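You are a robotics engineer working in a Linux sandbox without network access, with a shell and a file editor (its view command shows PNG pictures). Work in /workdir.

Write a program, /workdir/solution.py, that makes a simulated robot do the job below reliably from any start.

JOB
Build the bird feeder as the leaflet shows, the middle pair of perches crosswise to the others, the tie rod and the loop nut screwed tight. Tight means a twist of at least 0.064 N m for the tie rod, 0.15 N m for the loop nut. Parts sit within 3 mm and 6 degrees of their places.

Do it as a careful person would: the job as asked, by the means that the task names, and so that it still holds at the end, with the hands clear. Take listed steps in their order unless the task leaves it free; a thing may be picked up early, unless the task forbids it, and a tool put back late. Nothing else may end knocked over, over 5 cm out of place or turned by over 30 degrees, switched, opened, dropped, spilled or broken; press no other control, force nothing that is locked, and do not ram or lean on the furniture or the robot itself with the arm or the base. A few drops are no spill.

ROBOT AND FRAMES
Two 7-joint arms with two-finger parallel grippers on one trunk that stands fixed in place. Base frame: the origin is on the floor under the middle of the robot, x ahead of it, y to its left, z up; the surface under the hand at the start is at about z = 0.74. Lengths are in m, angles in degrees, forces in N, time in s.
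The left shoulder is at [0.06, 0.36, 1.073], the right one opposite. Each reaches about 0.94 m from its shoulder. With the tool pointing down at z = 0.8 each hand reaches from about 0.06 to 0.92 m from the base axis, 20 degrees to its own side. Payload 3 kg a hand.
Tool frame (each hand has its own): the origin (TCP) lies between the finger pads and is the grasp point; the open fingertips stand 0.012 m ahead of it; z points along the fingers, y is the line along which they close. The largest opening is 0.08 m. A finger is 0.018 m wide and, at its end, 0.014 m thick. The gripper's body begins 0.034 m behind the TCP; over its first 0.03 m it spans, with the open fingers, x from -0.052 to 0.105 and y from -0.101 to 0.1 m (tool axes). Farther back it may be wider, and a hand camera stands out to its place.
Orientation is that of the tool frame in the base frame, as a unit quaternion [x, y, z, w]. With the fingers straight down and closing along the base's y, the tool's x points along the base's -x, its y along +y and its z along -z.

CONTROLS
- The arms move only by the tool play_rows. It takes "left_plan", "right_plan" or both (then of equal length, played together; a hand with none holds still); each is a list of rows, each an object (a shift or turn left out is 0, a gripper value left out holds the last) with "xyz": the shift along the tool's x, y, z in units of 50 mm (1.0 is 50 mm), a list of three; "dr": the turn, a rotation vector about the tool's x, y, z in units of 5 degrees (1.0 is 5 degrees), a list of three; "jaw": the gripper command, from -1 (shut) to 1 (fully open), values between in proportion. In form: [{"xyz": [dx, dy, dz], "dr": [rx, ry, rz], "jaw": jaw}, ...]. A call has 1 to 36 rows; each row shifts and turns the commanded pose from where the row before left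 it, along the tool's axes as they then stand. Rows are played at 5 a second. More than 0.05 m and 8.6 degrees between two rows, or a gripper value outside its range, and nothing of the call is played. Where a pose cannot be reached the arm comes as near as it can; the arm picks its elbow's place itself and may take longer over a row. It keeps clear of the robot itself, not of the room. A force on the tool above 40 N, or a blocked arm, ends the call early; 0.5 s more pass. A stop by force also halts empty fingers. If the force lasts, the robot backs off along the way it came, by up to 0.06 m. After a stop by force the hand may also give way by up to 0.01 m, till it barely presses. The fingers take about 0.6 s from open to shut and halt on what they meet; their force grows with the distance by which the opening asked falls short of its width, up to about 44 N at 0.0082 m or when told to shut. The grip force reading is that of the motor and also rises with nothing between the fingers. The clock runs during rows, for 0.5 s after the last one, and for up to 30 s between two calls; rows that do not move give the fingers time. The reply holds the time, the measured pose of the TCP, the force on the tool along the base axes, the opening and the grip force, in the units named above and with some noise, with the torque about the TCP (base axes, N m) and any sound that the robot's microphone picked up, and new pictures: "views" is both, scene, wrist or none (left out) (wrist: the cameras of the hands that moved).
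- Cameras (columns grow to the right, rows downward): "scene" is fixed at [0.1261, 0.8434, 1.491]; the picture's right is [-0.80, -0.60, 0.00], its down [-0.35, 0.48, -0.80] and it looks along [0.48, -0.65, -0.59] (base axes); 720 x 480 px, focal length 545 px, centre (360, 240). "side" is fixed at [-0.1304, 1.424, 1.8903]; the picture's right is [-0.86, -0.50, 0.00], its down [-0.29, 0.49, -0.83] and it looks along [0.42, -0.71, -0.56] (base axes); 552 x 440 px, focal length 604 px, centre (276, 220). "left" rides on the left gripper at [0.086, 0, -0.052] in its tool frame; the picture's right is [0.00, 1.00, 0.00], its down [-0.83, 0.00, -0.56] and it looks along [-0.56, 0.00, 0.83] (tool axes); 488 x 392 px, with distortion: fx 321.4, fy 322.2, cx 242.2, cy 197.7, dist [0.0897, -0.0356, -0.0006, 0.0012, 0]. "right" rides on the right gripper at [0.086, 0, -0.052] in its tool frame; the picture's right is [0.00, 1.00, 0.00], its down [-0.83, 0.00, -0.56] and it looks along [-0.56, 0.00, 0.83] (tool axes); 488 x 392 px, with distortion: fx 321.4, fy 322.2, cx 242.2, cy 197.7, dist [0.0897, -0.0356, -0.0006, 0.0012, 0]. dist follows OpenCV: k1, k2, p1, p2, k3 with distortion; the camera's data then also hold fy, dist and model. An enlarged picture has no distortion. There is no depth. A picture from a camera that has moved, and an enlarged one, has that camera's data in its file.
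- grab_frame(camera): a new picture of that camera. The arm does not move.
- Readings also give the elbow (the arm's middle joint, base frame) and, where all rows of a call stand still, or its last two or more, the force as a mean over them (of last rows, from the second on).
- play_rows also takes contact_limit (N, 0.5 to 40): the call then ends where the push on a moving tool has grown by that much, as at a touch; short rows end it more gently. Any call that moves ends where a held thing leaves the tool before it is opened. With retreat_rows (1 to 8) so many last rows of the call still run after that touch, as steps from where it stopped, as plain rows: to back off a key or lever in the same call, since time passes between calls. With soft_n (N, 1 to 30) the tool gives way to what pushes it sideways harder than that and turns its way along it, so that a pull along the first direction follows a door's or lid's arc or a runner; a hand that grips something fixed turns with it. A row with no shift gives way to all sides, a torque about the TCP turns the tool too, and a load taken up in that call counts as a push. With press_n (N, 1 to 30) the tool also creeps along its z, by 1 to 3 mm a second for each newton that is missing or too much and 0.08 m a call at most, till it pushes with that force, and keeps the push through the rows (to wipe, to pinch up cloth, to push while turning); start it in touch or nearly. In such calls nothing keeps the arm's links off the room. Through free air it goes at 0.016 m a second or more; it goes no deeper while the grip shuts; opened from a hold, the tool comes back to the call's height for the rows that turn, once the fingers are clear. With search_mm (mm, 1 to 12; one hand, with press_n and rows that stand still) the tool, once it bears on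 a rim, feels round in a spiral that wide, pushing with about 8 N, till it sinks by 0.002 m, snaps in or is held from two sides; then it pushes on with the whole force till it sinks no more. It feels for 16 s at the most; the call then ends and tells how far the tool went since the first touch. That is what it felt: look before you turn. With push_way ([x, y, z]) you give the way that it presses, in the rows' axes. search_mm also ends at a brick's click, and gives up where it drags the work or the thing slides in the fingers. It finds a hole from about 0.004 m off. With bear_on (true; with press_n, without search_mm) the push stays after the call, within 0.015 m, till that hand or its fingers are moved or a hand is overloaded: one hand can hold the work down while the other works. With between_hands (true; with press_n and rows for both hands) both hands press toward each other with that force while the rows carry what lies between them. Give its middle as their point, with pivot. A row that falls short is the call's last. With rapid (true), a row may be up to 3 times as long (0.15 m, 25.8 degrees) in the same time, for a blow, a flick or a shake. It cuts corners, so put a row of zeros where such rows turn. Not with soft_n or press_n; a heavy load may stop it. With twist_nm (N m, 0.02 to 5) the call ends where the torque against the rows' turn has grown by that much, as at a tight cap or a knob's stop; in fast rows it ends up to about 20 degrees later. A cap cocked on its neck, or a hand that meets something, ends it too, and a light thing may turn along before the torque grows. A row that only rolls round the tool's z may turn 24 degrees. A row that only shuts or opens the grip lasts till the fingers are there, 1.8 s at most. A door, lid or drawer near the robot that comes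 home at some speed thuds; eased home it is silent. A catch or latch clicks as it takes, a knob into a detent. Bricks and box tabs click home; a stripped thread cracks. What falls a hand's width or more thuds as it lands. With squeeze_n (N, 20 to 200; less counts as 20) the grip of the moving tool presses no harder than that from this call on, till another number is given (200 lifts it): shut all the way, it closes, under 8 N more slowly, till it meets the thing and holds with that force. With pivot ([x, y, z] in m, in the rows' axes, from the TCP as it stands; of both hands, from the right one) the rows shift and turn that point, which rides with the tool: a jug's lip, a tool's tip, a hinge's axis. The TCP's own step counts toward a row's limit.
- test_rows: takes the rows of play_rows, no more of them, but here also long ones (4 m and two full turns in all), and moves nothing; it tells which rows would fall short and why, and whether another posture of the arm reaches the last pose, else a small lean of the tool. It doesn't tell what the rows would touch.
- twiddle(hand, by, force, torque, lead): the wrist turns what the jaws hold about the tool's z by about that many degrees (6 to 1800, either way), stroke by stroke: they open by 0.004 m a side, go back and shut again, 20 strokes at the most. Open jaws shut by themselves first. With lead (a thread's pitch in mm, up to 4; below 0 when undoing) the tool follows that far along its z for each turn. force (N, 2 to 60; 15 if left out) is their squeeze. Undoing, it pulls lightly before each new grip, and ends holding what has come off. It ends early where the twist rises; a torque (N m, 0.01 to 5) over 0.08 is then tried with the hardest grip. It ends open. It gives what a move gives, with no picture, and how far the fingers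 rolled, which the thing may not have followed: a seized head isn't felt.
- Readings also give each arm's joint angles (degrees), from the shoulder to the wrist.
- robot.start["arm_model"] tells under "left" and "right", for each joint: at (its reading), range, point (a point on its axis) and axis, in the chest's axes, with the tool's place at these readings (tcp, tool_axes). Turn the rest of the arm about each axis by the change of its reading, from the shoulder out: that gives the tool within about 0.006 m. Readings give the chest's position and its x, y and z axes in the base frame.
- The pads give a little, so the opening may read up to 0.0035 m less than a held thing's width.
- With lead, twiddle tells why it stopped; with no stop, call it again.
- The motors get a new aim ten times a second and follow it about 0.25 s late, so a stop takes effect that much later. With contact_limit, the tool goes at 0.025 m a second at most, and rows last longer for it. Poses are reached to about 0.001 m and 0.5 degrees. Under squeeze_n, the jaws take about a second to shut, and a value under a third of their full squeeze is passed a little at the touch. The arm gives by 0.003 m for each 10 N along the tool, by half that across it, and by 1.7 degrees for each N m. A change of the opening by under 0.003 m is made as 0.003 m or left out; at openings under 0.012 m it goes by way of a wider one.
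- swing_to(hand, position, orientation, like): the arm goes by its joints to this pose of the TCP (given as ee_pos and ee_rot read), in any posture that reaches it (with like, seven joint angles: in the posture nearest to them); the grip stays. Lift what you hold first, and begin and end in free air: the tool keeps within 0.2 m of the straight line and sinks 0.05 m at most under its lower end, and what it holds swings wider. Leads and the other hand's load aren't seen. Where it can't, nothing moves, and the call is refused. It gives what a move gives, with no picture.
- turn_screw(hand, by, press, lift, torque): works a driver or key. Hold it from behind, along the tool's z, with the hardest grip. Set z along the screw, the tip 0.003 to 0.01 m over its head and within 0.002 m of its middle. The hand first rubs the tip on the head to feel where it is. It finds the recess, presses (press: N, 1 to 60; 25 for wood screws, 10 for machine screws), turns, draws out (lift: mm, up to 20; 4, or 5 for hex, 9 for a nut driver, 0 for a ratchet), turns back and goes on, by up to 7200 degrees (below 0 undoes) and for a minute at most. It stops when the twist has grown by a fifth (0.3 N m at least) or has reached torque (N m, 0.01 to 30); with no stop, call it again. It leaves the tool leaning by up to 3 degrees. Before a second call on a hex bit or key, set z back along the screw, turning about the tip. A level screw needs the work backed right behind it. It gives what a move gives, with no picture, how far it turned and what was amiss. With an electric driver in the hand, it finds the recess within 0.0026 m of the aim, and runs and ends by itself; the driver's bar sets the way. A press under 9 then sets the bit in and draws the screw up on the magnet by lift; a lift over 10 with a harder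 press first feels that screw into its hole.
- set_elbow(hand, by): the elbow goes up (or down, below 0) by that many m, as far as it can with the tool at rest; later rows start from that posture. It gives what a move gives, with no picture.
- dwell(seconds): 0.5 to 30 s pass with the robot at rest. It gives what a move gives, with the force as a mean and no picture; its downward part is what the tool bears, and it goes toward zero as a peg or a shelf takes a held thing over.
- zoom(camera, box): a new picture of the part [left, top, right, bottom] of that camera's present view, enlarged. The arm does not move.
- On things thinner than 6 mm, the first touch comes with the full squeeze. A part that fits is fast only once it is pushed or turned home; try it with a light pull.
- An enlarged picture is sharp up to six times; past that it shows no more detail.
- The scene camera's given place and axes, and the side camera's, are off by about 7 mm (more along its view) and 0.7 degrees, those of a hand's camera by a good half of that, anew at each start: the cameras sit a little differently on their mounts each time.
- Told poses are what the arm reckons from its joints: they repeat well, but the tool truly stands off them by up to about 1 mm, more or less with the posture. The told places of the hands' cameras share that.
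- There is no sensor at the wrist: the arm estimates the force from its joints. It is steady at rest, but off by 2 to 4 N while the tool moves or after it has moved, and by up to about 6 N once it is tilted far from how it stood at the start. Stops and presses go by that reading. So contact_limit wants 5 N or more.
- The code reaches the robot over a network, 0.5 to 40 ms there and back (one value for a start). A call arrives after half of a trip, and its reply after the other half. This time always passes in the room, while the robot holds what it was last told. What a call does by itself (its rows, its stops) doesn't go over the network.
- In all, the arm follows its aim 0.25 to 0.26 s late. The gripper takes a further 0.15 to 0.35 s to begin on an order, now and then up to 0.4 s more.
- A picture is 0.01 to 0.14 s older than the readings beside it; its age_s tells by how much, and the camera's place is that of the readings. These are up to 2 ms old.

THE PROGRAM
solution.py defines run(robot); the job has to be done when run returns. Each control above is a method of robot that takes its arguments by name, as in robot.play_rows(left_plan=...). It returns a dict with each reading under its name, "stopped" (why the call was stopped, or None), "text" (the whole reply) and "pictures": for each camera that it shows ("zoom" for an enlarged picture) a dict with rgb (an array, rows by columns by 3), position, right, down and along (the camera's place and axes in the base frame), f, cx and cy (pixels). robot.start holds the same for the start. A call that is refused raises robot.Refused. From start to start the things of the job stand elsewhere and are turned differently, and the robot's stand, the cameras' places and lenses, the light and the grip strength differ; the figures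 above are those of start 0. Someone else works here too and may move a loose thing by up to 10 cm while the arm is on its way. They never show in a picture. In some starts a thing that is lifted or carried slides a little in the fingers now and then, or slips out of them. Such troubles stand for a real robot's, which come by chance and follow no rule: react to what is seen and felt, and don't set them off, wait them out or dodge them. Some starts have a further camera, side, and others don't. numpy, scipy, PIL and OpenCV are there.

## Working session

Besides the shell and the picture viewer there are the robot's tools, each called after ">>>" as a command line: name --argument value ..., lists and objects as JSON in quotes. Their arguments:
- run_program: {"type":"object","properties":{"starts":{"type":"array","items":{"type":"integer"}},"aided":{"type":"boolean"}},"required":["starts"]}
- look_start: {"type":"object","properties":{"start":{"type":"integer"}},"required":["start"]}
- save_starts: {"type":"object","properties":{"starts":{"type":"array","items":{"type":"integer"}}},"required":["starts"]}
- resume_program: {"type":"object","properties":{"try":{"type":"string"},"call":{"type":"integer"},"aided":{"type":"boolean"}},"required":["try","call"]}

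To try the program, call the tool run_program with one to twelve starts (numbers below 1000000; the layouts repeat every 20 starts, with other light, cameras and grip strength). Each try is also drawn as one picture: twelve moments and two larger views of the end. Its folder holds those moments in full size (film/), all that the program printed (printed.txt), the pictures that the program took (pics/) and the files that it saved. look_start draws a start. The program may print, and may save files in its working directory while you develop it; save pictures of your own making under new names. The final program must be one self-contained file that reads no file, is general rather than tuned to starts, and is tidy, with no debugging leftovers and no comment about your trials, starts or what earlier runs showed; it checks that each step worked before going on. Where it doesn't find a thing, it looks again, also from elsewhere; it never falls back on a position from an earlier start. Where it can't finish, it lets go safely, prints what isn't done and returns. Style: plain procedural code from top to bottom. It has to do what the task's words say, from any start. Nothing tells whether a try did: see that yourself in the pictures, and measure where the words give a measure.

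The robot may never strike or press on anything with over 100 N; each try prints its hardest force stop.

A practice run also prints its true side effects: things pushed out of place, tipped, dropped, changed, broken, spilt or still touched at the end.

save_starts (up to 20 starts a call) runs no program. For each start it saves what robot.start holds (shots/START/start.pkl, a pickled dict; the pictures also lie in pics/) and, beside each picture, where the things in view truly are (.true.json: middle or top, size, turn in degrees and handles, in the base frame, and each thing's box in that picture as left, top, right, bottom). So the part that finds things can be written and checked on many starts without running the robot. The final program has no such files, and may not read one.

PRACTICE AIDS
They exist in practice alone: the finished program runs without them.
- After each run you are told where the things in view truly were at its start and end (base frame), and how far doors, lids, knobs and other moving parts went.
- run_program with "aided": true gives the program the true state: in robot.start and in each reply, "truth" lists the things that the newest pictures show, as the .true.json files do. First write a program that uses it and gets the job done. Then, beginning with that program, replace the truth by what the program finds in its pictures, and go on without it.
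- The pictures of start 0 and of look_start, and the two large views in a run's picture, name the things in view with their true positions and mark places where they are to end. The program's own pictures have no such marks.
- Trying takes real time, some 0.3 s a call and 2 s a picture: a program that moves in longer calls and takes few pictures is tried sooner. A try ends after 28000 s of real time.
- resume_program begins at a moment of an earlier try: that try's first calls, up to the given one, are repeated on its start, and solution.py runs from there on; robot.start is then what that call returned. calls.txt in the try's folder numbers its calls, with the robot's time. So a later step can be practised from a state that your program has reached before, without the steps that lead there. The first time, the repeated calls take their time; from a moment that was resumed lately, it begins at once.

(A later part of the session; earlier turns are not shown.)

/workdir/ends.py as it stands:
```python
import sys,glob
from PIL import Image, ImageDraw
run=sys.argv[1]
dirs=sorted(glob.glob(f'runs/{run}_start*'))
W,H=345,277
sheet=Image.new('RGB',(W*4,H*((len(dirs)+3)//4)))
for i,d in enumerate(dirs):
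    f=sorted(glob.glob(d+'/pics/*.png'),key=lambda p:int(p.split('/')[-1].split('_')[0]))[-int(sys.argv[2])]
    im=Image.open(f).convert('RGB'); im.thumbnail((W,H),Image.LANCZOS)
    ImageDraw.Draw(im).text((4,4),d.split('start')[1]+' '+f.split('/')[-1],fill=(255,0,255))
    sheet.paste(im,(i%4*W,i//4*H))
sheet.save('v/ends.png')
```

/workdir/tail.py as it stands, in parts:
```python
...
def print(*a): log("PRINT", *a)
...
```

View /workdir/v/ends1.png

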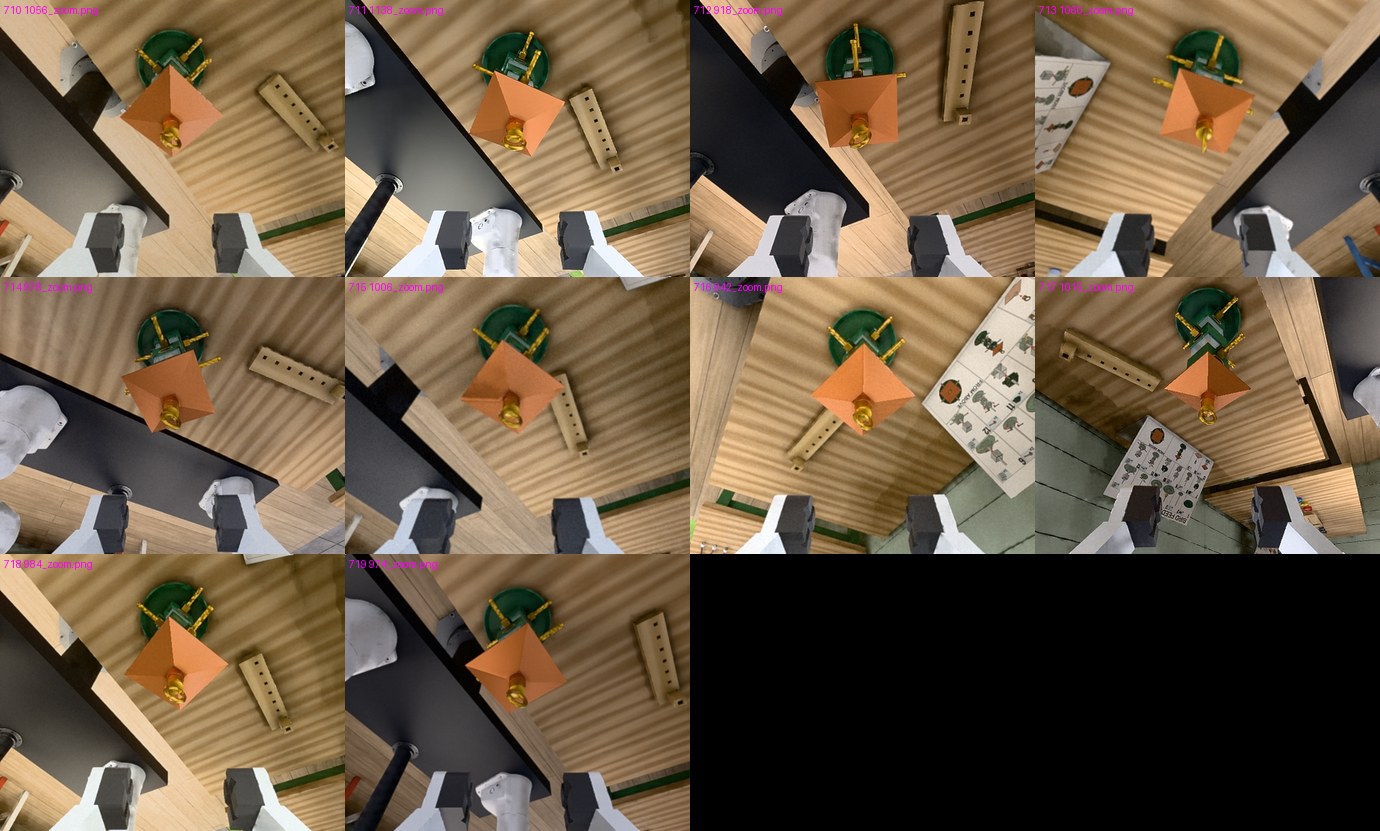

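View /workdir/v/ends.png

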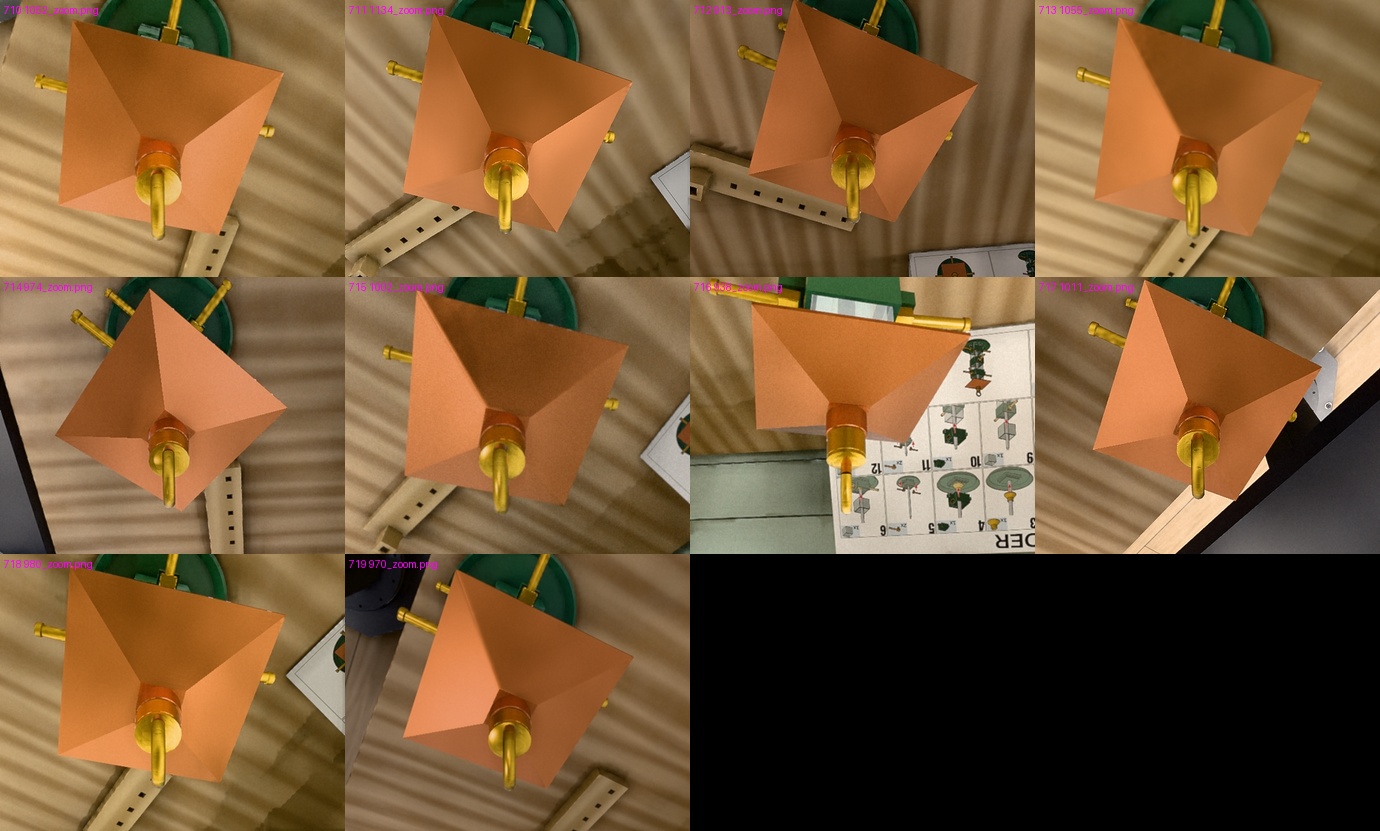

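>>> run_program --starts '[700,701,702,703,704,705,706,707,708,709]'

```text
start 700: the program ran to its end; ended at 1326 s after 871 calls; force stops 0; side effects: none; picture: runs/051_start700/film.png
truly, at the start (base frame, m): feeder dish middle [0.595, 0.028, 0.75], turned 173.0 degrees; seed cone middle [0.492, 0.382, 0.754], turned 149.0 degrees; port block middle [0.38, 0.133, 0.759], turned -79.0 degrees; perch middle [0.73, -0.099, 0.746], turned 173.0 degrees; perch middle [0.632, -0.17, 0.761], turned 179.0 degrees; seed tube middle [0.38, 0.28, 0.765], turned 109.0 degrees; port block middle [0.48, 0.233, 0.759], turned -104.0 degrees; perch middle [0.632, -0.206, 0.761], turned 179.0 degrees; perch middle [0.631, -0.242, 0.761], turned 179.0 degrees; seed tube middle [0.407, 0.404, 0.765], turned 107.0 degrees; port block middle [0.615, 0.203, 0.759], turned -148.0 degrees; perch middle [0.631, -0.278, 0.761], turned 179.0 degrees; perch middle [0.63, -0.314, 0.761], turned 179.0 degrees; seed tube middle [0.571, 0.369, 0.765], turned -57.0 degrees; feeder roof middle [0.448, -0.159, 0.76], turned -12.0 degrees; tie rod middle [0.652, -0.361, 0.888], turned -91.0 degrees
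truly, at the end (base frame, m): feeder dish middle [0.599, 0.031, 0.75], turned 10.0 degrees; seed cone middle [0.599, 0.03, 0.774], turned -92.0 degrees; port block middle [0.598, 0.03, 0.774], turned -170.0 degrees; perch middle [0.538, 0.02, 0.765], turned -170.0 degrees; perch middle [0.589, 0.09, 0.843], turned 99.0 degrees; seed tube middle [0.598, 0.03, 0.969], turned 99.0 degrees; port block middle [0.599, 0.03, 0.93], turned 9.0 degrees; perch middle [0.608, -0.03, 0.843], turned -81.0 degrees; perch middle [0.658, 0.04, 0.765], turned 10.0 degrees; seed tube middle [0.599, 0.03, 0.891], turned 99.0 degrees; port block middle [0.599, 0.03, 0.852], turned 99.0 degrees; perch middle [0.539, 0.02, 0.921], turned -171.0 degrees; perch middle [0.659, 0.039, 0.921], turned 9.0 degrees; seed tube middle [0.599, 0.03, 0.813], turned -170.0 degrees; feeder roof middle [0.599, 0.031, 1.009], turned 9.0 degrees; tie rod middle [0.599, 0.031, 0.896], turned -51.0 degrees
Fitting the perch: the perch doesn't go into its seat.
The feeder is built.

start 701: the program ran to its end; ended at 1592 s after 1036 calls; force stops 0; side effects: none; picture: runs/051_start701/film.png
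truly, at the start (base frame, m): feeder dish middle [0.61, -0.051, 0.75], turned 107.0 degrees; seed cone middle [0.396, 0.004, 0.754], turned -119.0 degrees; port block middle [0.381, 0.228, 0.759], turned 92.0 degrees; perch middle [0.376, -0.163, 0.746], turned -142.0 degrees; perch middle [0.571, -0.307, 0.761], turned -156.0 degrees; seed tube middle [0.472, 0.264, 0.765], turned 103.0 degrees; port block middle [0.526, 0.134, 0.759], turned -81.0 degrees; perch middle [0.586, -0.34, 0.761], turned -156.0 degrees; perch middle [0.601, -0.372, 0.761], turned -156.0 degrees; seed tube middle [0.514, 0.436, 0.765], turned -81.0 degrees; port block middle [0.651, 0.151, 0.759], turned 10.0 degrees; perch middle [0.615, -0.405, 0.761], turned -156.0 degrees; perch middle [0.63, -0.438, 0.761], turned -156.0 degrees; seed tube middle [0.65, 0.263, 0.765], turned 163.0 degrees; feeder roof middle [0.428, -0.299, 0.76], turned 85.0 degrees; tie rod middle [0.67, -0.472, 0.888], turned -66.0 degrees
truly, at the end (base frame, m): feeder dish middle [0.611, -0.043, 0.75], turned 74.0 degrees; seed cone middle [0.612, -0.043, 0.774], turned -118.0 degrees; port block middle [0.612, -0.043, 0.774], turned 164.0 degrees; perch middle [0.596, -0.101, 0.843], turned -106.0 degrees; perch middle [0.67, -0.059, 0.765], turned -16.0 degrees; seed tube middle [0.613, -0.043, 0.891], turned 164.0 degrees; port block middle [0.612, -0.043, 0.93], turned -16.0 degrees; perch middle [0.63, 0.016, 0.843], turned 74.0 degrees; perch middle [0.554, -0.027, 0.921], turned 164.0 degrees; seed tube middle [0.612, -0.044, 0.969], turned -106.0 degrees; port block middle [0.613, -0.043, 0.852], turned -106.0 degrees; perch middle [0.553, -0.026, 0.765], turned 164.0 degrees; perch middle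 [0.671, -0.06, 0.921], turned -16.0 degrees; seed tube middle [0.612, -0.042, 0.813], turned 74.0 degrees; feeder roof middle [0.612, -0.043, 1.009], turned 164.0 degrees; tie rod middle [0.611, -0.043, 0.896], turned 134.0 degrees
Going by the last look: the block doesn't sit in the fingers as it should
Going by the last look: the block doesn't sit in the fingers as it should
Fitting the block: the block can't be fitted as it was held.
Fitting the perch: the perch doesn't go into its seat.
Fitting the perch: the perch doesn't go into its seat.
Fitting the perch: the perch can't be fitted as it was held.
Fitting the nut: the nut has slipped out of the fingers.
The feeder is built.

start 702: the program ran to its end; ended at 1485 s after 940 calls; force stops 0; side effects: none; picture: runs/051_start702/film.png
truly, at the start (base frame, m): feeder dish middle [0.664, 0.045, 0.75], turned -10.0 degrees; seed cone middle [0.483, 0.389, 0.754], turned -168.0 degrees; port block middle [0.441, 0.234, 0.759], turned 166.0 degrees; perch middle [0.832, 0.036, 0.746], turned 86.0 degrees; perch middle [0.614, -0.125, 0.761], turned 170.0 degrees; seed tube middle [0.785, 0.345, 0.765], turned 77.0 degrees; port block middle [0.655, 0.201, 0.759], turned -90.0 degrees; perch middle [0.607, -0.16, 0.761], turned 170.0 degrees; perch middle [0.601, -0.195, 0.761], turned 170.0 degrees; seed tube middle [0.548, 0.273, 0.765], turned 133.0 degrees; port block middle [0.491, 0.026, 0.759], turned 66.0 degrees; perch middle [0.595, -0.231, 0.761], turned 170.0 degrees; perch middle [0.616, -0.436, 0.746], turned -13.0 degrees; seed tube middle [0.765, 0.186, 0.765], turned 149.0 degrees; feeder roof middle [0.469, -0.203, 0.76], turned 85.0 degrees; tie rod middle [0.603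, -0.316, 0.888], turned -100.0 degrees
truly, at the end (base frame, m): feeder dish middle [0.667, 0.037, 0.75], turned 86.0 degrees; seed cone middle [0.667, 0.037, 0.774], turned 158.0 degrees; port block middle [0.666, 0.038, 0.852], turned -4.0 degrees; perch middle [0.661, -0.023, 0.921], turned -94.0 degrees; perch middle [0.605, 0.042, 0.843], turned 176.0 degrees; seed tube middle [0.666, 0.038, 0.891], turned -4.0 degrees; port block middle [0.665, 0.038, 0.93], turned -94.0 degrees; perch middle [0.67, 0.099, 0.921], turned 86.0 degrees; perch middle [0.662, -0.024, 0.765], turned -94.0 degrees; seed tube middle [0.666, 0.038, 0.813], turned -4.0 degrees; port block middle [0.666, 0.037, 0.774], turned -94.0 degrees; perch middle [0.727, 0.033, 0.843], turned -4.0 degrees; perch middle [0.67, 0.098, 0.765], turned 86.0 degrees; seed tube middle [0.666, 0.038, 0.969], turned 86.0 degrees; feeder roof middle [0.666, 0.037, 1.009], turned 86.0 degrees; tie rod middle [0.667, 0.037, 0.896], turned -7.0 degrees
Fitting the tube: the tube has slipped out of the fingers.
The feeder is built.

start 703: the program ran to its end; ended at 1396 s after 879 calls; force stops 0; side effects: none; picture: runs/051_start703/film.png
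truly, at the start (base frame, m): feeder dish middle [0.466, -0.001, 0.75], turned 169.0 degrees; seed cone middle [0.374, 0.168, 0.754], turned -45.0 degrees; port block middle [0.484, 0.239, 0.759], turned 27.0 degrees; perch middle [0.586, 0.11, 0.746], turned 87.0 degrees; perch middle [0.656, -0.13, 0.761], turned -162.0 degrees; seed tube middle [0.589, 0.207, 0.765], turned -101.0 degrees; port block middle [0.642, -0.014, 0.759], turned -178.0 degrees; perch middle [0.667, -0.164, 0.761], turned -162.0 degrees; perch middle [0.678, -0.198, 0.761], turned -162.0 degrees; seed tube middle [0.431, 0.353, 0.765], turned 59.0 degrees; port block middle [0.677, 0.18, 0.759], turned -84.0 degrees; perch middle [0.69, -0.232, 0.761], turned -162.0 degrees; perch middle [0.652, -0.294, 0.746], turned -156.0 degrees; seed tube middle [0.713, 0.295, 0.765], turned -68.0 degrees; feeder roof middle [0.503, -0.244, 0.76], turned -160.0 degrees; tie rod middle [0.737, -0.304, 0.888], turned -72.0 degrees
truly, at the end (base frame, m): feeder dish middle [0.468, -0.002, 0.75], turned 139.0 degrees; seed cone middle [0.467, -0.002, 0.774], turned 95.0 degrees; port block middle [0.467, -0.003, 0.852], turned 49.0 degrees; perch middle [0.428, -0.049, 0.843], turned -131.0 degrees; perch middle [0.507, 0.043, 0.843], turned 49.0 degrees; seed tube middle [0.468, -0.002, 0.969], turned -131.0 degrees; port block middle [0.468, -0.002, 0.774], turned 139.0 degrees; perch middle [0.422, 0.038, 0.921], turned 139.0 degrees; perch middle [0.513, -0.043, 0.921], turned -41.0 degrees; seed tube middle [0.468, -0.003, 0.813], turned -131.0 degrees; port block middle [0.467, -0.003, 0.93], turned 139.0 degrees; perch middle [0.514, -0.042, 0.765], turned -41.0 degrees; perch middle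 [0.422, 0.038, 0.765], turned 139.0 degrees; seed tube middle [0.467, -0.003, 0.891], turned 49.0 degrees; feeder roof middle [0.468, -0.002, 1.009], turned -41.0 degrees; tie rod middle [0.468, -0.002, 0.896], turned 80.0 degrees
The feeder is built.

start 704: the program ran to its end; ended at 1504 s after 942 calls; force stops 0; side effects: none; picture: runs/051_start704/film.png
truly, at the start (base frame, m): feeder dish middle [0.44, -0.048, 0.75], turned -6.0 degrees; seed cone middle [0.392, 0.41, 0.754], turned 57.0 degrees; port block middle [0.47, 0.294, 0.759], turned 85.0 degrees; perch middle [0.779, -0.152, 0.746], turned -45.0 degrees; perch middle [0.657, -0.126, 0.761], turned 172.0 degrees; seed tube middle [0.53, 0.175, 0.765], turned -42.0 degrees; port block middle [0.622, 0.315, 0.759], turned -174.0 degrees; perch middle [0.652, -0.161, 0.761], turned 172.0 degrees; perch middle [0.647, -0.197, 0.761], turned 172.0 degrees; seed tube middle [0.408, 0.087, 0.765], turned 161.0 degrees; port block middle [0.662, 0.166, 0.759], turned -82.0 degrees; perch middle [0.642, -0.232, 0.761], turned 172.0 degrees; perch middle [0.637, -0.268, 0.761], turned 172.0 degrees; seed tube middle [0.561, 0.46, 0.765], turned 57.0 degrees; feeder roof middle [0.613, 0.035, 0.76], turned -1.0 degrees; tie rod middle [0.653, -0.318, 0.888], turned -98.0 degrees
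truly, at the end (base frame, m): feeder dish middle [0.442, -0.051, 0.75], turned -176.0 degrees; seed cone middle [0.442, -0.05, 0.774], turned -115.0 degrees; port block middle [0.442, -0.051, 0.774], turned -86.0 degrees; perch middle [0.436, 0.01, 0.921], turned 96.0 degrees; perch middle [0.447, -0.112, 0.765], turned -86.0 degrees; seed tube middle [0.443, -0.051, 0.891], turned -85.0 degrees; port block middle [0.443, -0.051, 0.852], turned -175.0 degrees; perch middle [0.382, -0.056, 0.843], turned -175.0 degrees; perch middle [0.449, -0.111, 0.921], turned -84.0 degrees; seed tube middle [0.442, -0.051, 0.969], turned 6.0 degrees; port block middle [0.443, -0.051, 0.93], turned 96.0 degrees; perch middle [0.438, 0.01, 0.765], turned 94.0 degrees; perch middle [0.503, -0.047, 0.843], turned 5.0 degrees; seed tube middle [0.443, -0.051, 0.813], turned 4.0 degrees; feeder roof middle [0.442, -0.051, 1.009], turned 96.0 degrees; tie rod middle [0.442, -0.051, 0.896], turned 14.0 degrees
Fitting the rod: the rod has slipped out of the fingers.
Fitting the tube: the tube doesn't sit right.
The feeder is built.

start 705: the program ran to its end; ended at 1366 s after 872 calls; force stops 0; side effects: none; picture: runs/051_start705/film.png
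truly, at the start (base frame, m): feeder dish middle [0.519, 0.077, 0.75], turned -178.0 degrees; seed cone middle [0.623, 0.417, 0.754], turned 133.0 degrees; port block middle [0.338, 0.087, 0.759], turned -133.0 degrees; perch middle [0.699, 0.1, 0.746], turned 84.0 degrees; perch middle [0.693, -0.045, 0.761], turned 167.0 degrees; seed tube middle [0.463, 0.384, 0.765], turned -1.0 degrees; port block middle [0.35, 0.215, 0.759], turned -41.0 degrees; perch middle [0.685, -0.08, 0.761], turned 167.0 degrees; perch middle [0.676, -0.115, 0.761], turned 167.0 degrees; seed tube middle [0.74, 0.223, 0.765], turned -32.0 degrees; port block middle [0.553, 0.247, 0.759], turned -47.0 degrees; perch middle [0.668, -0.15, 0.761], turned 167.0 degrees; perch middle [0.536, -0.34, 0.746], turned -128.0 degrees; seed tube middle [0.54, 0.377, 0.765], turned 13.0 degrees; feeder roof middle [0.529, -0.112, 0.76], turned 3.0 degrees; tie rod middle [0.671, -0.236, 0.888], turned -103.0 degrees
truly, at the end (base frame, m): feeder dish middle [0.517, 0.081, 0.75], turned -3.0 degrees; seed cone middle [0.518, 0.082, 0.774], turned -92.0 degrees; port block middle [0.518, 0.081, 0.774], turned -3.0 degrees; perch middle [0.458, 0.085, 0.921], turned 177.0 degrees; perch middle [0.515, 0.021, 0.843], turned -93.0 degrees; seed tube middle [0.519, 0.082, 0.891], turned 87.0 degrees; port block middle [0.519, 0.081, 0.93], turned -3.0 degrees; perch middle [0.579, 0.078, 0.921], turned -3.0 degrees; perch middle [0.579, 0.078, 0.765], turned -3.0 degrees; seed tube middle [0.518, 0.081, 0.969], turned -3.0 degrees; port block middle [0.519, 0.082, 0.852], turned -93.0 degrees; perch middle [0.522, 0.143, 0.843], turned 87.0 degrees; perch middle [0.457, 0.084, 0.765], turned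 177.0 degrees; seed tube middle [0.518, 0.081, 0.813], turned 87.0 degrees; feeder roof middle [0.518, 0.081, 1.009], turned -93.0 degrees; tie rod middle [0.517, 0.081, 0.896], turned -93.0 degrees
The feeder is built.

start 706: the program ran to its end; ended at 1459 s after 924 calls; force stops 0; side effects: none; picture: runs/051_start706/film.png
truly, at the start (base frame, m): feeder dish middle [0.614, 0.254, 0.75], turned 1.0 degrees; seed cone middle [0.605, 0.507, 0.754], turned -43.0 degrees; port block middle [0.381, 0.329, 0.759], turned -67.0 degrees; perch middle [0.611, -0.021, 0.746], turned -24.0 degrees; perch middle [0.727, -0.075, 0.761], turned 164.0 degrees; seed tube middle [0.449, 0.465, 0.765], turned 126.0 degrees; port block middle [0.495, 0.639, 0.759], turned -115.0 degrees; perch middle [0.717, -0.109, 0.761], turned 164.0 degrees; perch middle [0.707, -0.144, 0.761], turned 164.0 degrees; seed tube middle [0.463, 0.173, 0.765], turned 154.0 degrees; port block middle [0.626, 0.072, 0.759], turned 18.0 degrees; perch middle [0.697, -0.178, 0.761], turned 164.0 degrees; perch middle [0.686, -0.213, 0.761], turned 164.0 degrees; seed tube middle [0.386, 0.551, 0.765], turned -175.0 degrees; feeder roof middle [0.428, 0.002, 0.76], turned 56.0 degrees; tie rod middle [0.695, -0.264, 0.888], turned -106.0 degrees
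truly, at the end (base frame, m): feeder dish middle [0.613, 0.256, 0.75], turned 168.0 degrees; seed cone middle [0.613, 0.255, 0.774], turned 5.0 degrees; port block middle [0.614, 0.255, 0.852], turned -102.0 degrees; perch middle [0.601, 0.196, 0.843], turned -102.0 degrees; perch middle [0.554, 0.268, 0.765], turned 168.0 degrees; seed tube middle [0.613, 0.255, 0.813], turned 78.0 degrees; port block middle [0.614, 0.255, 0.93], turned 168.0 degrees; perch middle [0.626, 0.315, 0.843], turned 78.0 degrees; perch middle [0.673, 0.243, 0.765], turned -12.0 degrees; seed tube middle [0.613, 0.255, 0.969], turned -12.0 degrees; port block middle [0.613, 0.256, 0.774], turned 168.0 degrees; perch middle [0.554, 0.268, 0.921], turned 168.0 degrees; perch middle [0.673, 0.242, 0.921], turned -12.0 degrees; seed tube middle [0.614, 0.255, 0.891], turned 78.0 degrees; feeder roof middle [0.613, 0.256, 1.009], turned 168.0 degrees; tie rod middle [0.613, 0.256, 0.896], turned 49.0 degrees
Fitting the perch: the perch doesn't go into its seat.
Fitting the tube: the left arm finds no clear way.
The feeder is built.

start 707: the program ran to its end; ended at 1483 s after 940 calls; force stops 0; side effects: none; picture: runs/051_start707/film.png
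truly, at the start (base frame, m): feeder dish middle [0.42, 0.068, 0.75], turned -65.0 degrees; seed cone middle [0.539, 0.429, 0.754], turned -138.0 degrees; port block middle [0.339, 0.299, 0.759], turned 110.0 degrees; perch middle [0.584, -0.078, 0.746], turned -20.0 degrees; perch middle [0.666, -0.092, 0.761], turned -179.0 degrees; seed tube middle [0.629, 0.168, 0.765], turned -10.0 degrees; port block middle [0.329, 0.461, 0.759], turned 34.0 degrees; perch middle [0.667, -0.128, 0.761], turned -179.0 degrees; perch middle [0.667, -0.164, 0.761], turned -179.0 degrees; seed tube middle [0.559, 0.337, 0.765], turned 126.0 degrees; port block middle [0.639, 0.039, 0.759], turned 161.0 degrees; perch middle [0.668, -0.2, 0.761], turned -179.0 degrees; perch middle [0.668, -0.236, 0.761], turned -179.0 degrees; seed tube middle [0.444, 0.27, 0.765], turned -161.0 degrees; feeder roof middle [0.377, -0.141, 0.76], turned -136.0 degrees; tie rod middle [0.692, -0.282, 0.888], turned -89.0 degrees
truly, at the end (base frame, m): feeder dish middle [0.427, 0.069, 0.75], turned -159.0 degrees; seed cone middle [0.427, 0.069, 0.774], turned 79.0 degrees; port block middle [0.427, 0.069, 0.93], turned -157.0 degrees; perch middle [0.371, 0.045, 0.921], turned -157.0 degrees; perch middle [0.403, 0.124, 0.843], turned 113.0 degrees; seed tube middle [0.427, 0.068, 0.813], turned -158.0 degrees; port block middle [0.427, 0.068, 0.852], turned -67.0 degrees; perch middle [0.45, 0.012, 0.843], turned -67.0 degrees; perch middle [0.37, 0.046, 0.765], turned -159.0 degrees; seed tube middle [0.427, 0.068, 0.891], turned -67.0 degrees; port block middle [0.427, 0.068, 0.774], turned 21.0 degrees; perch middle [0.484, 0.091, 0.765], turned 21.0 degrees; perch middle [0.483,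 0.093, 0.921], turned 23.0 degrees; seed tube middle [0.427, 0.069, 0.969], turned -157.0 degrees; feeder roof middle [0.427, 0.069, 1.009], turned 113.0 degrees; tie rod middle [0.427, 0.069, 0.896], turned 52.0 degrees
Fitting the block: the right arm finds no clear way.
Fitting the block: the right arm finds no clear way.
Fitting the nut: the nut has slipped out of the fingers.
The feeder is built.

start 708: the program ran to its end; ended at 1369 s after 861 calls; force stops 0; side effects: none; picture: runs/051_start708/film.png
truly, at the start (base frame, m): feeder dish middle [0.536, 0.006, 0.75], turned -94.0 degrees; seed cone middle [0.392, 0.416, 0.754], turned -45.0 degrees; port block middle [0.355, 0.032, 0.759], turned 100.0 degrees; perch middle [0.373, -0.103, 0.746], turned 63.0 degrees; perch middle [0.663, -0.112, 0.761], turned -180.0 degrees; seed tube middle [0.445, 0.25, 0.765], turned -152.0 degrees; port block middle [0.328, 0.157, 0.759], turned -11.0 degrees; perch middle [0.663, -0.148, 0.761], turned -180.0 degrees; perch middle [0.663, -0.184, 0.761], turned -180.0 degrees; seed tube middle [0.478, 0.409, 0.765], turned -172.0 degrees; port block middle [0.638, 0.233, 0.759], turned -68.0 degrees; perch middle [0.592, -0.227, 0.75], turned -177.0 degrees; perch middle [0.521, -0.448, 0.746], turned 5.0 degrees; seed tube middle [0.587, 0.336, 0.765], turned -14.0 degrees; feeder roof middle [0.498, -0.177, 0.76], turned 84.0 degrees; tie rod middle [0.685, -0.303, 0.888], turned -90.0 degrees
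truly, at the end (base frame, m): feeder dish middle [0.54, 0.008, 0.75], turned -3.0 degrees; seed cone middle [0.54, 0.009, 0.774], turned 28.0 degrees; port block middle [0.54, 0.008, 0.852], turned 87.0 degrees; perch middle [0.601, 0.005, 0.765], turned -3.0 degrees; perch middle [0.538, -0.053, 0.843], turned -93.0 degrees; seed tube middle [0.54, 0.008, 0.813], turned 87.0 degrees; port block middle [0.54, 0.008, 0.774], turned 177.0 degrees; perch middle [0.543, 0.069, 0.843], turned 87.0 degrees; perch middle [0.479, 0.01, 0.92], turned 177.0 degrees; seed tube middle [0.54, 0.008, 0.89], turned 87.0 degrees; port block middle [0.54, 0.007, 0.929], turned -3.0 degrees; perch middle [0.601, 0.004, 0.92], turned -3.0 degrees; perch middle [0.479, 0.011, 0.765], turned 177.0 degrees; seed tube middle [0.54, 0.008, 0.968], turned -93.0 degrees; feeder roof middle [0.54, 0.008, 1.008], turned 88.0 degrees; tie rod middle [0.54, 0.008, 0.896], turned -152.0 degrees
The feeder is built.

start 709: the program ran to its end; ended at 1579 s after 993 calls; force stops 1, the hardest at 40 N; side effects: none; picture: runs/051_start709/film.png
truly, at the start (base frame, m): feeder dish middle [0.435, 0.002, 0.75], turned 95.0 degrees; seed cone middle [0.327, 0.399, 0.754], turned 38.0 degrees; port block middle [0.335, 0.229, 0.759], turned -26.0 degrees; perch middle [0.609, 0.052, 0.746], turned 76.0 degrees; perch middle [0.638, -0.12, 0.746], turned -83.0 degrees; seed tube middle [0.512, 0.262, 0.765], turned -15.0 degrees; port block middle [0.281, 0.08, 0.759], turned 4.0 degrees; perch middle [0.537, -0.197, 0.761], turned 180.0 degrees; perch middle [0.537, -0.233, 0.761], turned 180.0 degrees; seed tube middle [0.445, 0.345, 0.765], turned -12.0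 degrees; port block middle [0.598, 0.141, 0.759], turned -72.0 degrees; perch middle [0.537, -0.269, 0.761], turned 180.0 degrees; perch middle [0.537, -0.305, 0.761], turned 180.0 degrees; seed tube middle [0.594, 0.314, 0.765], turned -145.0 degrees; feeder roof middle [0.37, -0.191, 0.76], turned 106.0 degrees; tie rod middle [0.56, -0.352, 0.888], turned -90.0 degrees
truly, at the end (base frame, m): feeder dish middle [0.436, 0.004, 0.75], turned 174.0 degrees; seed cone middle [0.436, 0.005, 0.774], turned 108.0 degrees; port block middle [0.435, 0.004, 0.852], turned 84.0 degrees; perch middle [0.375, 0.009, 0.765], turned 175.0 degrees; perch middle [0.496, -0.002, 0.765], turned -5.0 degrees; seed tube middle [0.436, 0.005, 0.969], turned -96.0 degrees; port block middle [0.435, 0.005, 0.93], turned -6.0 degrees; perch middle [0.441, 0.065, 0.843], turned 84.0 degrees; perch middle [0.429, -0.057, 0.843], turned -96.0 degrees; seed tube middle [0.435, 0.004, 0.813], turned -5.0 degrees; port block middle [0.435, 0.004, 0.774], turned -5.0 degrees; perch middle [0.375, 0.011, 0.921], turned 174.0 degrees; perch middle [0.496, -0.001, 0.921], turned -6.0 degrees; seed tube middle [0.435, 0.004, 0.891], turned -96.0 degrees; feeder roof middle [0.436, 0.004, 1.009], turned -6.0 degrees; tie rod middle [0.436, 0.004, 0.896], turned -155.0 degrees
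Fitting the tube: the tube has slipped out of the fingers.
Fitting the perch: the perch has slipped out of the fingers.
Fitting the perch: the perch can't be fitted as it was held.
Fitting the nut: the nut has slipped out of the fingers.
The feeder is built.
```

```bash
cd /workdir; python3 ends.py 051 3; head -5 runs/051_start709/calls.txt; awk '{print $4,$5,$6,$7}' runs/051_start709/calls.txt | sort | uniq -c; ls runs/047_start609 | grep -v pkl; grep -E "PRINT|above|blocked|40" runs/047_start609/log.txt | grep -E "PRINT|!" | cut -c1-200 | head; for d in runs/*9; do s=${d##*start}; if [ $((s%20)) = 9 ] && [ -f $d/log.txt ]; then echo $d; grep "  ! " $d/log.txt | grep -vE "changed by as much|torque grew|twiddle" | cut -c1-220; fi; done
```

```text
1 1.8 s swing_to
2 3.5 s swing_to
3 3.5 s zoom
4 5.6 s swing_to
5 5.6 s zoom
    531 play_rows   
    240 swing_to   
      1 twiddle   
    221 zoom   
calls.txt
film
film.png
printed.txt
solution.py
runs/018_start9
[129s c64 v22]   ! swing_to stopped (right hand): the force on the tool passed its limit at 54 N (the readings are fro stops so far: 1, the hardest at 54 N
runs/020_start9
runs/024_start29
runs/030_start49
runs/036_start69grep: runs/047_start609/log.txt: No such file or directory
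```

View /workdir/v/ends.png

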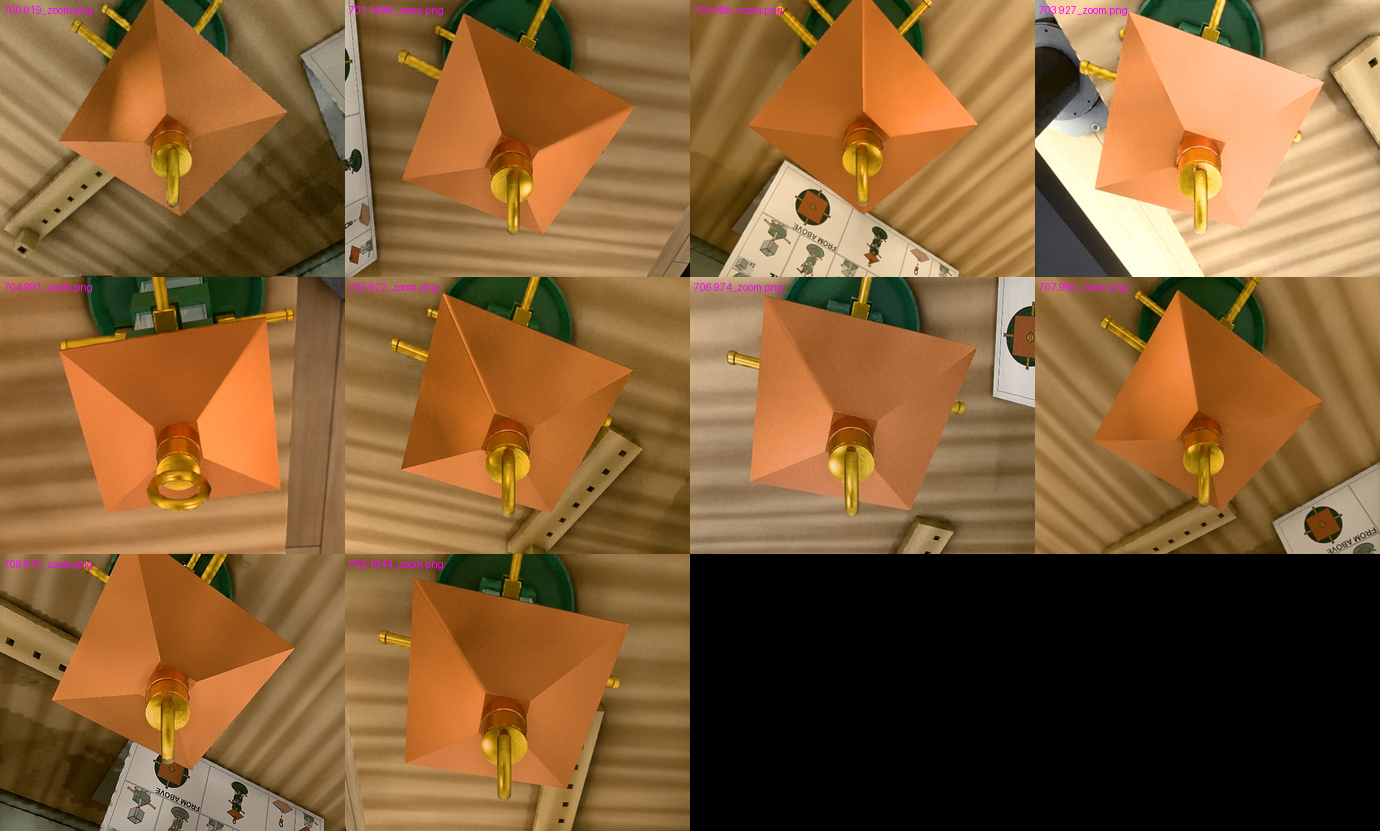

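```bash
cd /workdir && cat runs/047_start609/printed.txt | head -20; cat runs/047_start609/solution.py | tail -8; tail -2 runs/047_start609/calls.txt; python3 - <<'E'
for r in ('051_start709','046_start609','051_start708'):
    L=[l.split() for l in open(f'/workdir/runs/{r}/calls.txt')]
    tw=[i for i,l in enumerate(L) if l[3]=='twiddle'][0]
    f=lambda a,b:' '.join(f"{L[i][0] + ':' if i%10==0 else ''}{L[i][3][0]}{float(L[i][1])-float(L[i-1][1]):.1f}" for i in range(a,b))
    print(r,'ROD',f(tw-70,tw+16)); print(r,'NUT',f(len(L)-125,len(L))); print()
E
```

```text
time_s: 278.7
left_ee_pos: [0.3299, 0.5799, 1.17]
left_ee_rot: [-0.001, 1.0, 0.0, 0.001]
left_ft_force: [0.8, -0.1, -0.4]
left_wrist_torque: [0.03, 0.03, 0.18]
left_finger_gap: 0.0799
left_grasp_force: 0.1
left_joint angles: [-13.4, -41.4, -19.5, 139.5, -12.9, 80.4, -26.1]
left_elbow: [-0.093, 0.3519, 1.3611]
right_ee_pos: [0.4329, 0.0027, 1.0946]
right_ee_rot: [-0.124, 0.992, 0.001, 0.003]
right_ft_force: [-1.0, 0.4, -1.5]
right_wrist_torque: [-0.11, -0.04, -0.12]
right_finger_gap: 0.036
right_grasp_force: 0.1
right_joint angles: [23.1, -6.3, 20.5, 121.9, 2.3, 63.6, 28.3]
right_elbow: [0.088, -0.3169, 1.3961]
right joints allow a turn about the tool's z of: [90.0, -230.0]
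chest position: [0.0002, -0.0002, 1.0729]
chest axes: [[1.0, 0.0, -0.0001], [0.0, 1.0, 0.0], [0.0001, 0.0, 1.0]]
def run(robot):
    print(robot.start["text"])
    open("helper_only.txt")
131 276.0 s play_rows
132 278.7 s play_rows
051_start709 ROD p2.8 p1.1 p2.8 51:z0.0 s3.0 s2.8 p2.1 z0.0 z0.1 p1.0 p1.0 p0.7 p1.0 61:p0.7 p0.8 p0.9 p1.4 p1.4 p0.8 p7.5 p0.7 p0.8 p0.7 71:p0.8 z0.0 p1.1 p1.3 z0.0 p1.9 p2.9 p1.2 p0.7 p3.8 81:p0.7 p1.1 z0.1 p4.3 p1.1 p0.7 p3.8 p0.7 p1.2 z0.0 91:p4.4 p1.1 p0.8 p3.7 p0.8 p1.1 z0.0 p4.4 p1.1 p0.7 101:p3.8 p0.7 p1.2 z0.0 p4.4 p1.2 p0.7 p3.8 p0.7 p1.2 111:z0.0 p4.2 p1.3 p0.8 p3.7 p1.0 p1.1 t22.5 p1.2 p0.7 121:p1.0 z0.1 p3.0 p2.3 p0.8 z0.0 p1.5 p2.8 z0.0 s3.5 131:s2.2 z0.0 p2.1
051_start709 NUT z0.0 s2.4 871:z0.1 s3.4 z0.0 p3.8 s1.6 z0.0 p3.1 p2.5 p1.2 p2.5 881:z0.0 p1.7 s2.5 s1.7 s3.0 z0.0 z0.0 p1.5 p2.3 p0.7 891:p1.4 p1.7 p2.1 s2.4 z0.1 s1.9 s1.4 s1.2 p2.6 z0.0 901:z0.1 p2.5 p1.9 p1.2 p0.7 p0.9 p1.5 p1.6 p0.9 p1.3 911:p1.3 p0.7 p7.4 p0.7 p0.8 p0.7 p0.7 z0.1 p1.1 p1.6 921:p0.7 p2.2 p1.1 p0.8 p3.7 p0.8 p1.1 p2.1 p1.2 p0.7 931:p3.6 p0.7 p1.2 p2.1 p1.1 p0.8 p3.5 p0.8 p1.1 p0.7 941:p0.9 p0.7 p2.2 p1.3 p0.8 p5.5 p0.7 p1.2 p0.7 p0.8 951:p2.1 p1.2 p0.7 p4.7 p0.8 p1.1 p2.2 p1.3 z0.1 p11.5 961:p2.3 p0.7 z0.1 p2.9 p3.3 p0.8 p1.3 p2.3 p1.1 z0.0 971:p11.4 p2.4 p0.7 z0.1 p2.5 p3.9 p0.8 p1.1 p2.1 p1.2 981:z0.0 p12.2 p2.3 p0.7 z0.1 p2.8 p2.7 z0.1 s2.1 z0.0 991:s12.0 z0.0 s3.3

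046_start609 ROD 51:z0.0 s4.9 p2.2 z0.0 z0.1 p1.0 p1.0 p0.9 p0.8 p0.7 61:p1.0 p1.2 p1.2 p1.3 p0.7 p7.6 p0.7 p0.7 p0.8 p0.7 71:z0.0 p1.2 p1.2 z0.1 p4.3 p2.0 p0.7 p3.7 p0.8 p1.1 81:z0.0 p4.6 p1.5 p0.7 p3.9 p0.7 p1.2 z0.0 p4.6 p2.9 91:p0.7 p3.8 p0.8 p1.1 z0.1 p2.2 p0.7 p3.2 p1.9 p0.8 101:p3.7 p0.8 p1.1 z0.0 p2.2 p3.2 p1.9 p0.8 p3.7 p0.8 111:p1.1 z0.0 p2.2 p0.7 p3.2 p1.5 p0.8 p3.7 p0.7 p1.2 121:t30.7 p0.7 p1.6 p0.7 p2.0 z0.1 p3.7 p2.3 p0.8 z0.0 131:p1.6 p2.7 z0.0 s3.3 s1.4 z0.1
046_start609 NUT s1.4 z0.0 p1.6 p2.7 p1.6 p2.5 721:z0.0 p2.5 s2.6 s1.9 s2.2 s3.2 s1.5 z0.1 z0.0 p1.3 731:p2.2 p0.7 p1.8 p0.9 p2.9 s2.9 z0.1 s1.4 s1.3 s1.3 741:s1.3 s2.1 s2.2 p1.8 z0.0 z0.1 p2.5 p1.9 p0.9 p0.8 751:p0.7 p1.0 p0.7 p1.2 p1.0 p1.3 p1.3 p0.7 p7.4 p0.7 761:p0.8 p0.7 p0.7 z0.1 p1.1 p1.6 p2.1 p2.4 p0.7 p3.9 771:p0.8 p1.1 p2.2 p2.5 p0.7 p5.2 p0.7 p1.2 p2.1 p2.1 781:p0.8 p3.7 p0.8 p1.1 p2.1 p2.0 p0.7 p3.9 p0.8 p1.1 791:p2.2 p2.1 p0.7 p3.8 p0.7 p1.2 p2.2 p2.1 z0.1 p12.8 801:p2.4 p0.7 z0.0 p3.1 p3.2 p0.7 p1.2 p2.1 p2.2 z0.0 811:p13.8 p2.4 p0.7 z0.0 p2.6 p2.8 p1.1 p2.1 p2.0 z0.0 821:p11.3 p2.3 p0.8 z0.0 p2.4 p1.2 p1.1 p0.8 p0.7 p2.4 831:z0.0 p11.0 p2.3 p0.8 z0.0 p3.5 p2.7 z0.0 s2.4

051_start708 ROD p2.8 z0.0 s3.3 51:s1.5 s1.5 p2.1 z0.0 z0.1 p1.2 p1.0 p0.7 p0.9 p0.8 61:p0.7 p1.2 p1.4 p0.7 p7.5 p0.8 p0.7 p0.7 p0.8 z0.0 71:p1.3 p1.2 z0.1 p2.2 p2.9 p1.5 p0.8 p3.7 p0.7 p1.2 81:z0.0 p4.4 p1.5 p0.8 p3.7 p0.7 p1.2 z0.0 p4.4 p1.5 91:p0.8 p3.7 p0.7 p1.2 z0.0 p4.5 p1.8 p0.7 p3.7 p0.8 101:p0.9 z0.0 p1.9 p3.3 p1.5 p0.8 p3.7 p0.7 p1.2 z0.0 111:p1.9 p3.1 p1.7 p0.7 p3.9 p0.7 p1.1 t23.2 p0.7 p1.4 121:p0.7 p1.0 z0.0 p3.2 p2.3 p0.8 z0.0 p1.6 p2.7 z0.0 131:s3.6 s1.6 z0.0
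051_start708 NUT p2.2 s1.8 s1.1 s1.2 741:s2.2 z0.0 z0.1 p1.5 p2.1 p0.7 p0.8 p0.7 p2.0 p1.3 751:p2.1 s2.3 z0.0 s1.5 s1.6 s1.1 p1.6 z0.0 z0.1 p2.1 761:p2.1 p1.0 p0.9 p0.7 p0.9 p1.0 p1.2 p1.1 p0.7 p6.7 771:p0.8 p0.7 p0.7 p0.8 z0.0 p1.2 p1.7 p0.7 p2.2 p1.7 781:p0.7 p3.8 p0.8 p1.1 p0.8 p2.1 p1.9 p0.8 p3.7 p0.7 791:p2.0 p0.7 p0.8 p2.1 p1.9 p0.8 p3.5 p0.7 p1.2 p2.1 801:p1.7 p0.8 p3.7 p0.7 p1.2 p0.7 p0.7 p2.1 p1.8 p0.7 811:p5.7 p0.8 p1.3 p2.2 p1.7 z0.0 p12.6 p2.4 p0.7 z0.0 821:p2.8 p3.3 p0.7 p1.5 p2.2 p1.7 z0.1 p11.4 p2.4 p0.7 831:z0.0 p2.6 p4.5 p0.7 p1.2 p2.1 p1.7 z0.1 p11.8 p2.3 841:p0.7 z0.0 p3.0 p2.6 p1.1 p0.8 p2.1 p1.7 z0.1 p11.2 851:p2.4 p0.7 z0.0 p2.8 p2.8 z0.0 s2.9 z0.0 s13.8 z0.1 861:s2.4
```

```bash
cd /workdir && grep -h "  stroke" runs/049_*/log.txt runs/036_*/log.txt runs/042_*/log.txt runs/030_start49/log.txt | python3 -c "
import sys,re,numpy as np
R=[]
for l in sys.stdin:
    m=re.findall(r'\[([^\]]*)\]',l); z=float(m[1].split()[2]); f=np.array(eval(m[2])); R.append((z>1.04,np.linalg.norm(f)))
R=np.array(R)
for k in (0,1): print(k,np.percentile(R[R[:,0]==k,1],[50,90,99,100]))
"; grep "  stroke" runs/036_start69/log.txt | cut -c1-120 | tail -16
```

```text
0 [1.88679437 3.43619371 5.06512099 5.79050948]
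1 [ 2.14126099  4.12395169  5.6543206  18.05048476]
[197s c106 v23]   stroke 300 300 [0.4363 0.0025 1.0128] [-0.3, -1.3, 1.1] -0.01
[223s c111 v23]   stroke 18 3 [0.4366 0.0029 1.0126] [0.7, 1.1, 1.3] 0.0
[229s c115 v24]   stroke 24 24 [0.4367 0.0036 1.0125] [0.6, -0.5, 1.1] 0.19
[1047s c686 v147]   stroke 282 282 [0.4352 0.0043 1.066 ] [1.4, -2.1, 0.2] 0.21
[1062s c698 v148]   stroke 180 180 [0.4357 0.005  1.0658] [-1.5, -1.9, -0.8] 0.08
[1070s c703 v148]   stroke 180 68 [0.4353 0.0044 1.0651] [0.5, -1.5, 0.9] 0.22
[1082s c709 v148]   stroke 200 199 [0.4358 0.0044 1.0642] [-1.0, -1.3, 0.1] 0.21
[1092s c715 v148]   stroke 200 199 [0.4361 0.0048 1.0633] [1.3, -1.5, 0.3] 0.22
[1102s c721 v148]   stroke 200 200 [0.4359 0.0044 1.063 ] [1.3, -0.6, 0.1] 0.12
[1120s c728 v149]   stroke 24 24 [0.4359 0.0044 1.0628] [-0.5, -2.0, -0.4] 0.08
[1128s c732 v150]   stroke 200 200 [0.4361 0.0041 1.0619] [-0.3, -0.4, -0.7] -0.15
[1146s c739 v151]   stroke 24 24 [0.4358 0.0045 1.0617] [0.4, 0.3, 0.9] 0.04
[1150s c742 v152]   stroke 163 34 [0.4362 0.0046 1.0616] [0.3, -0.1, 2.1] 0.21
[1169s c749 v153]   stroke 24 24 [0.4361 0.0043 1.0616] [0.8, -1.5, 1.1] 0.24
[1175s c752 v154]   stroke 200 72 [0.437  0.0041 1.0611] [-1.8, -0.8, 1.0] -0.04
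[1194s c761 v155]   stroke 24 24 [0.435  0.0039 1.0612] [-1.3, -0.6, 0.2] 0.27
```

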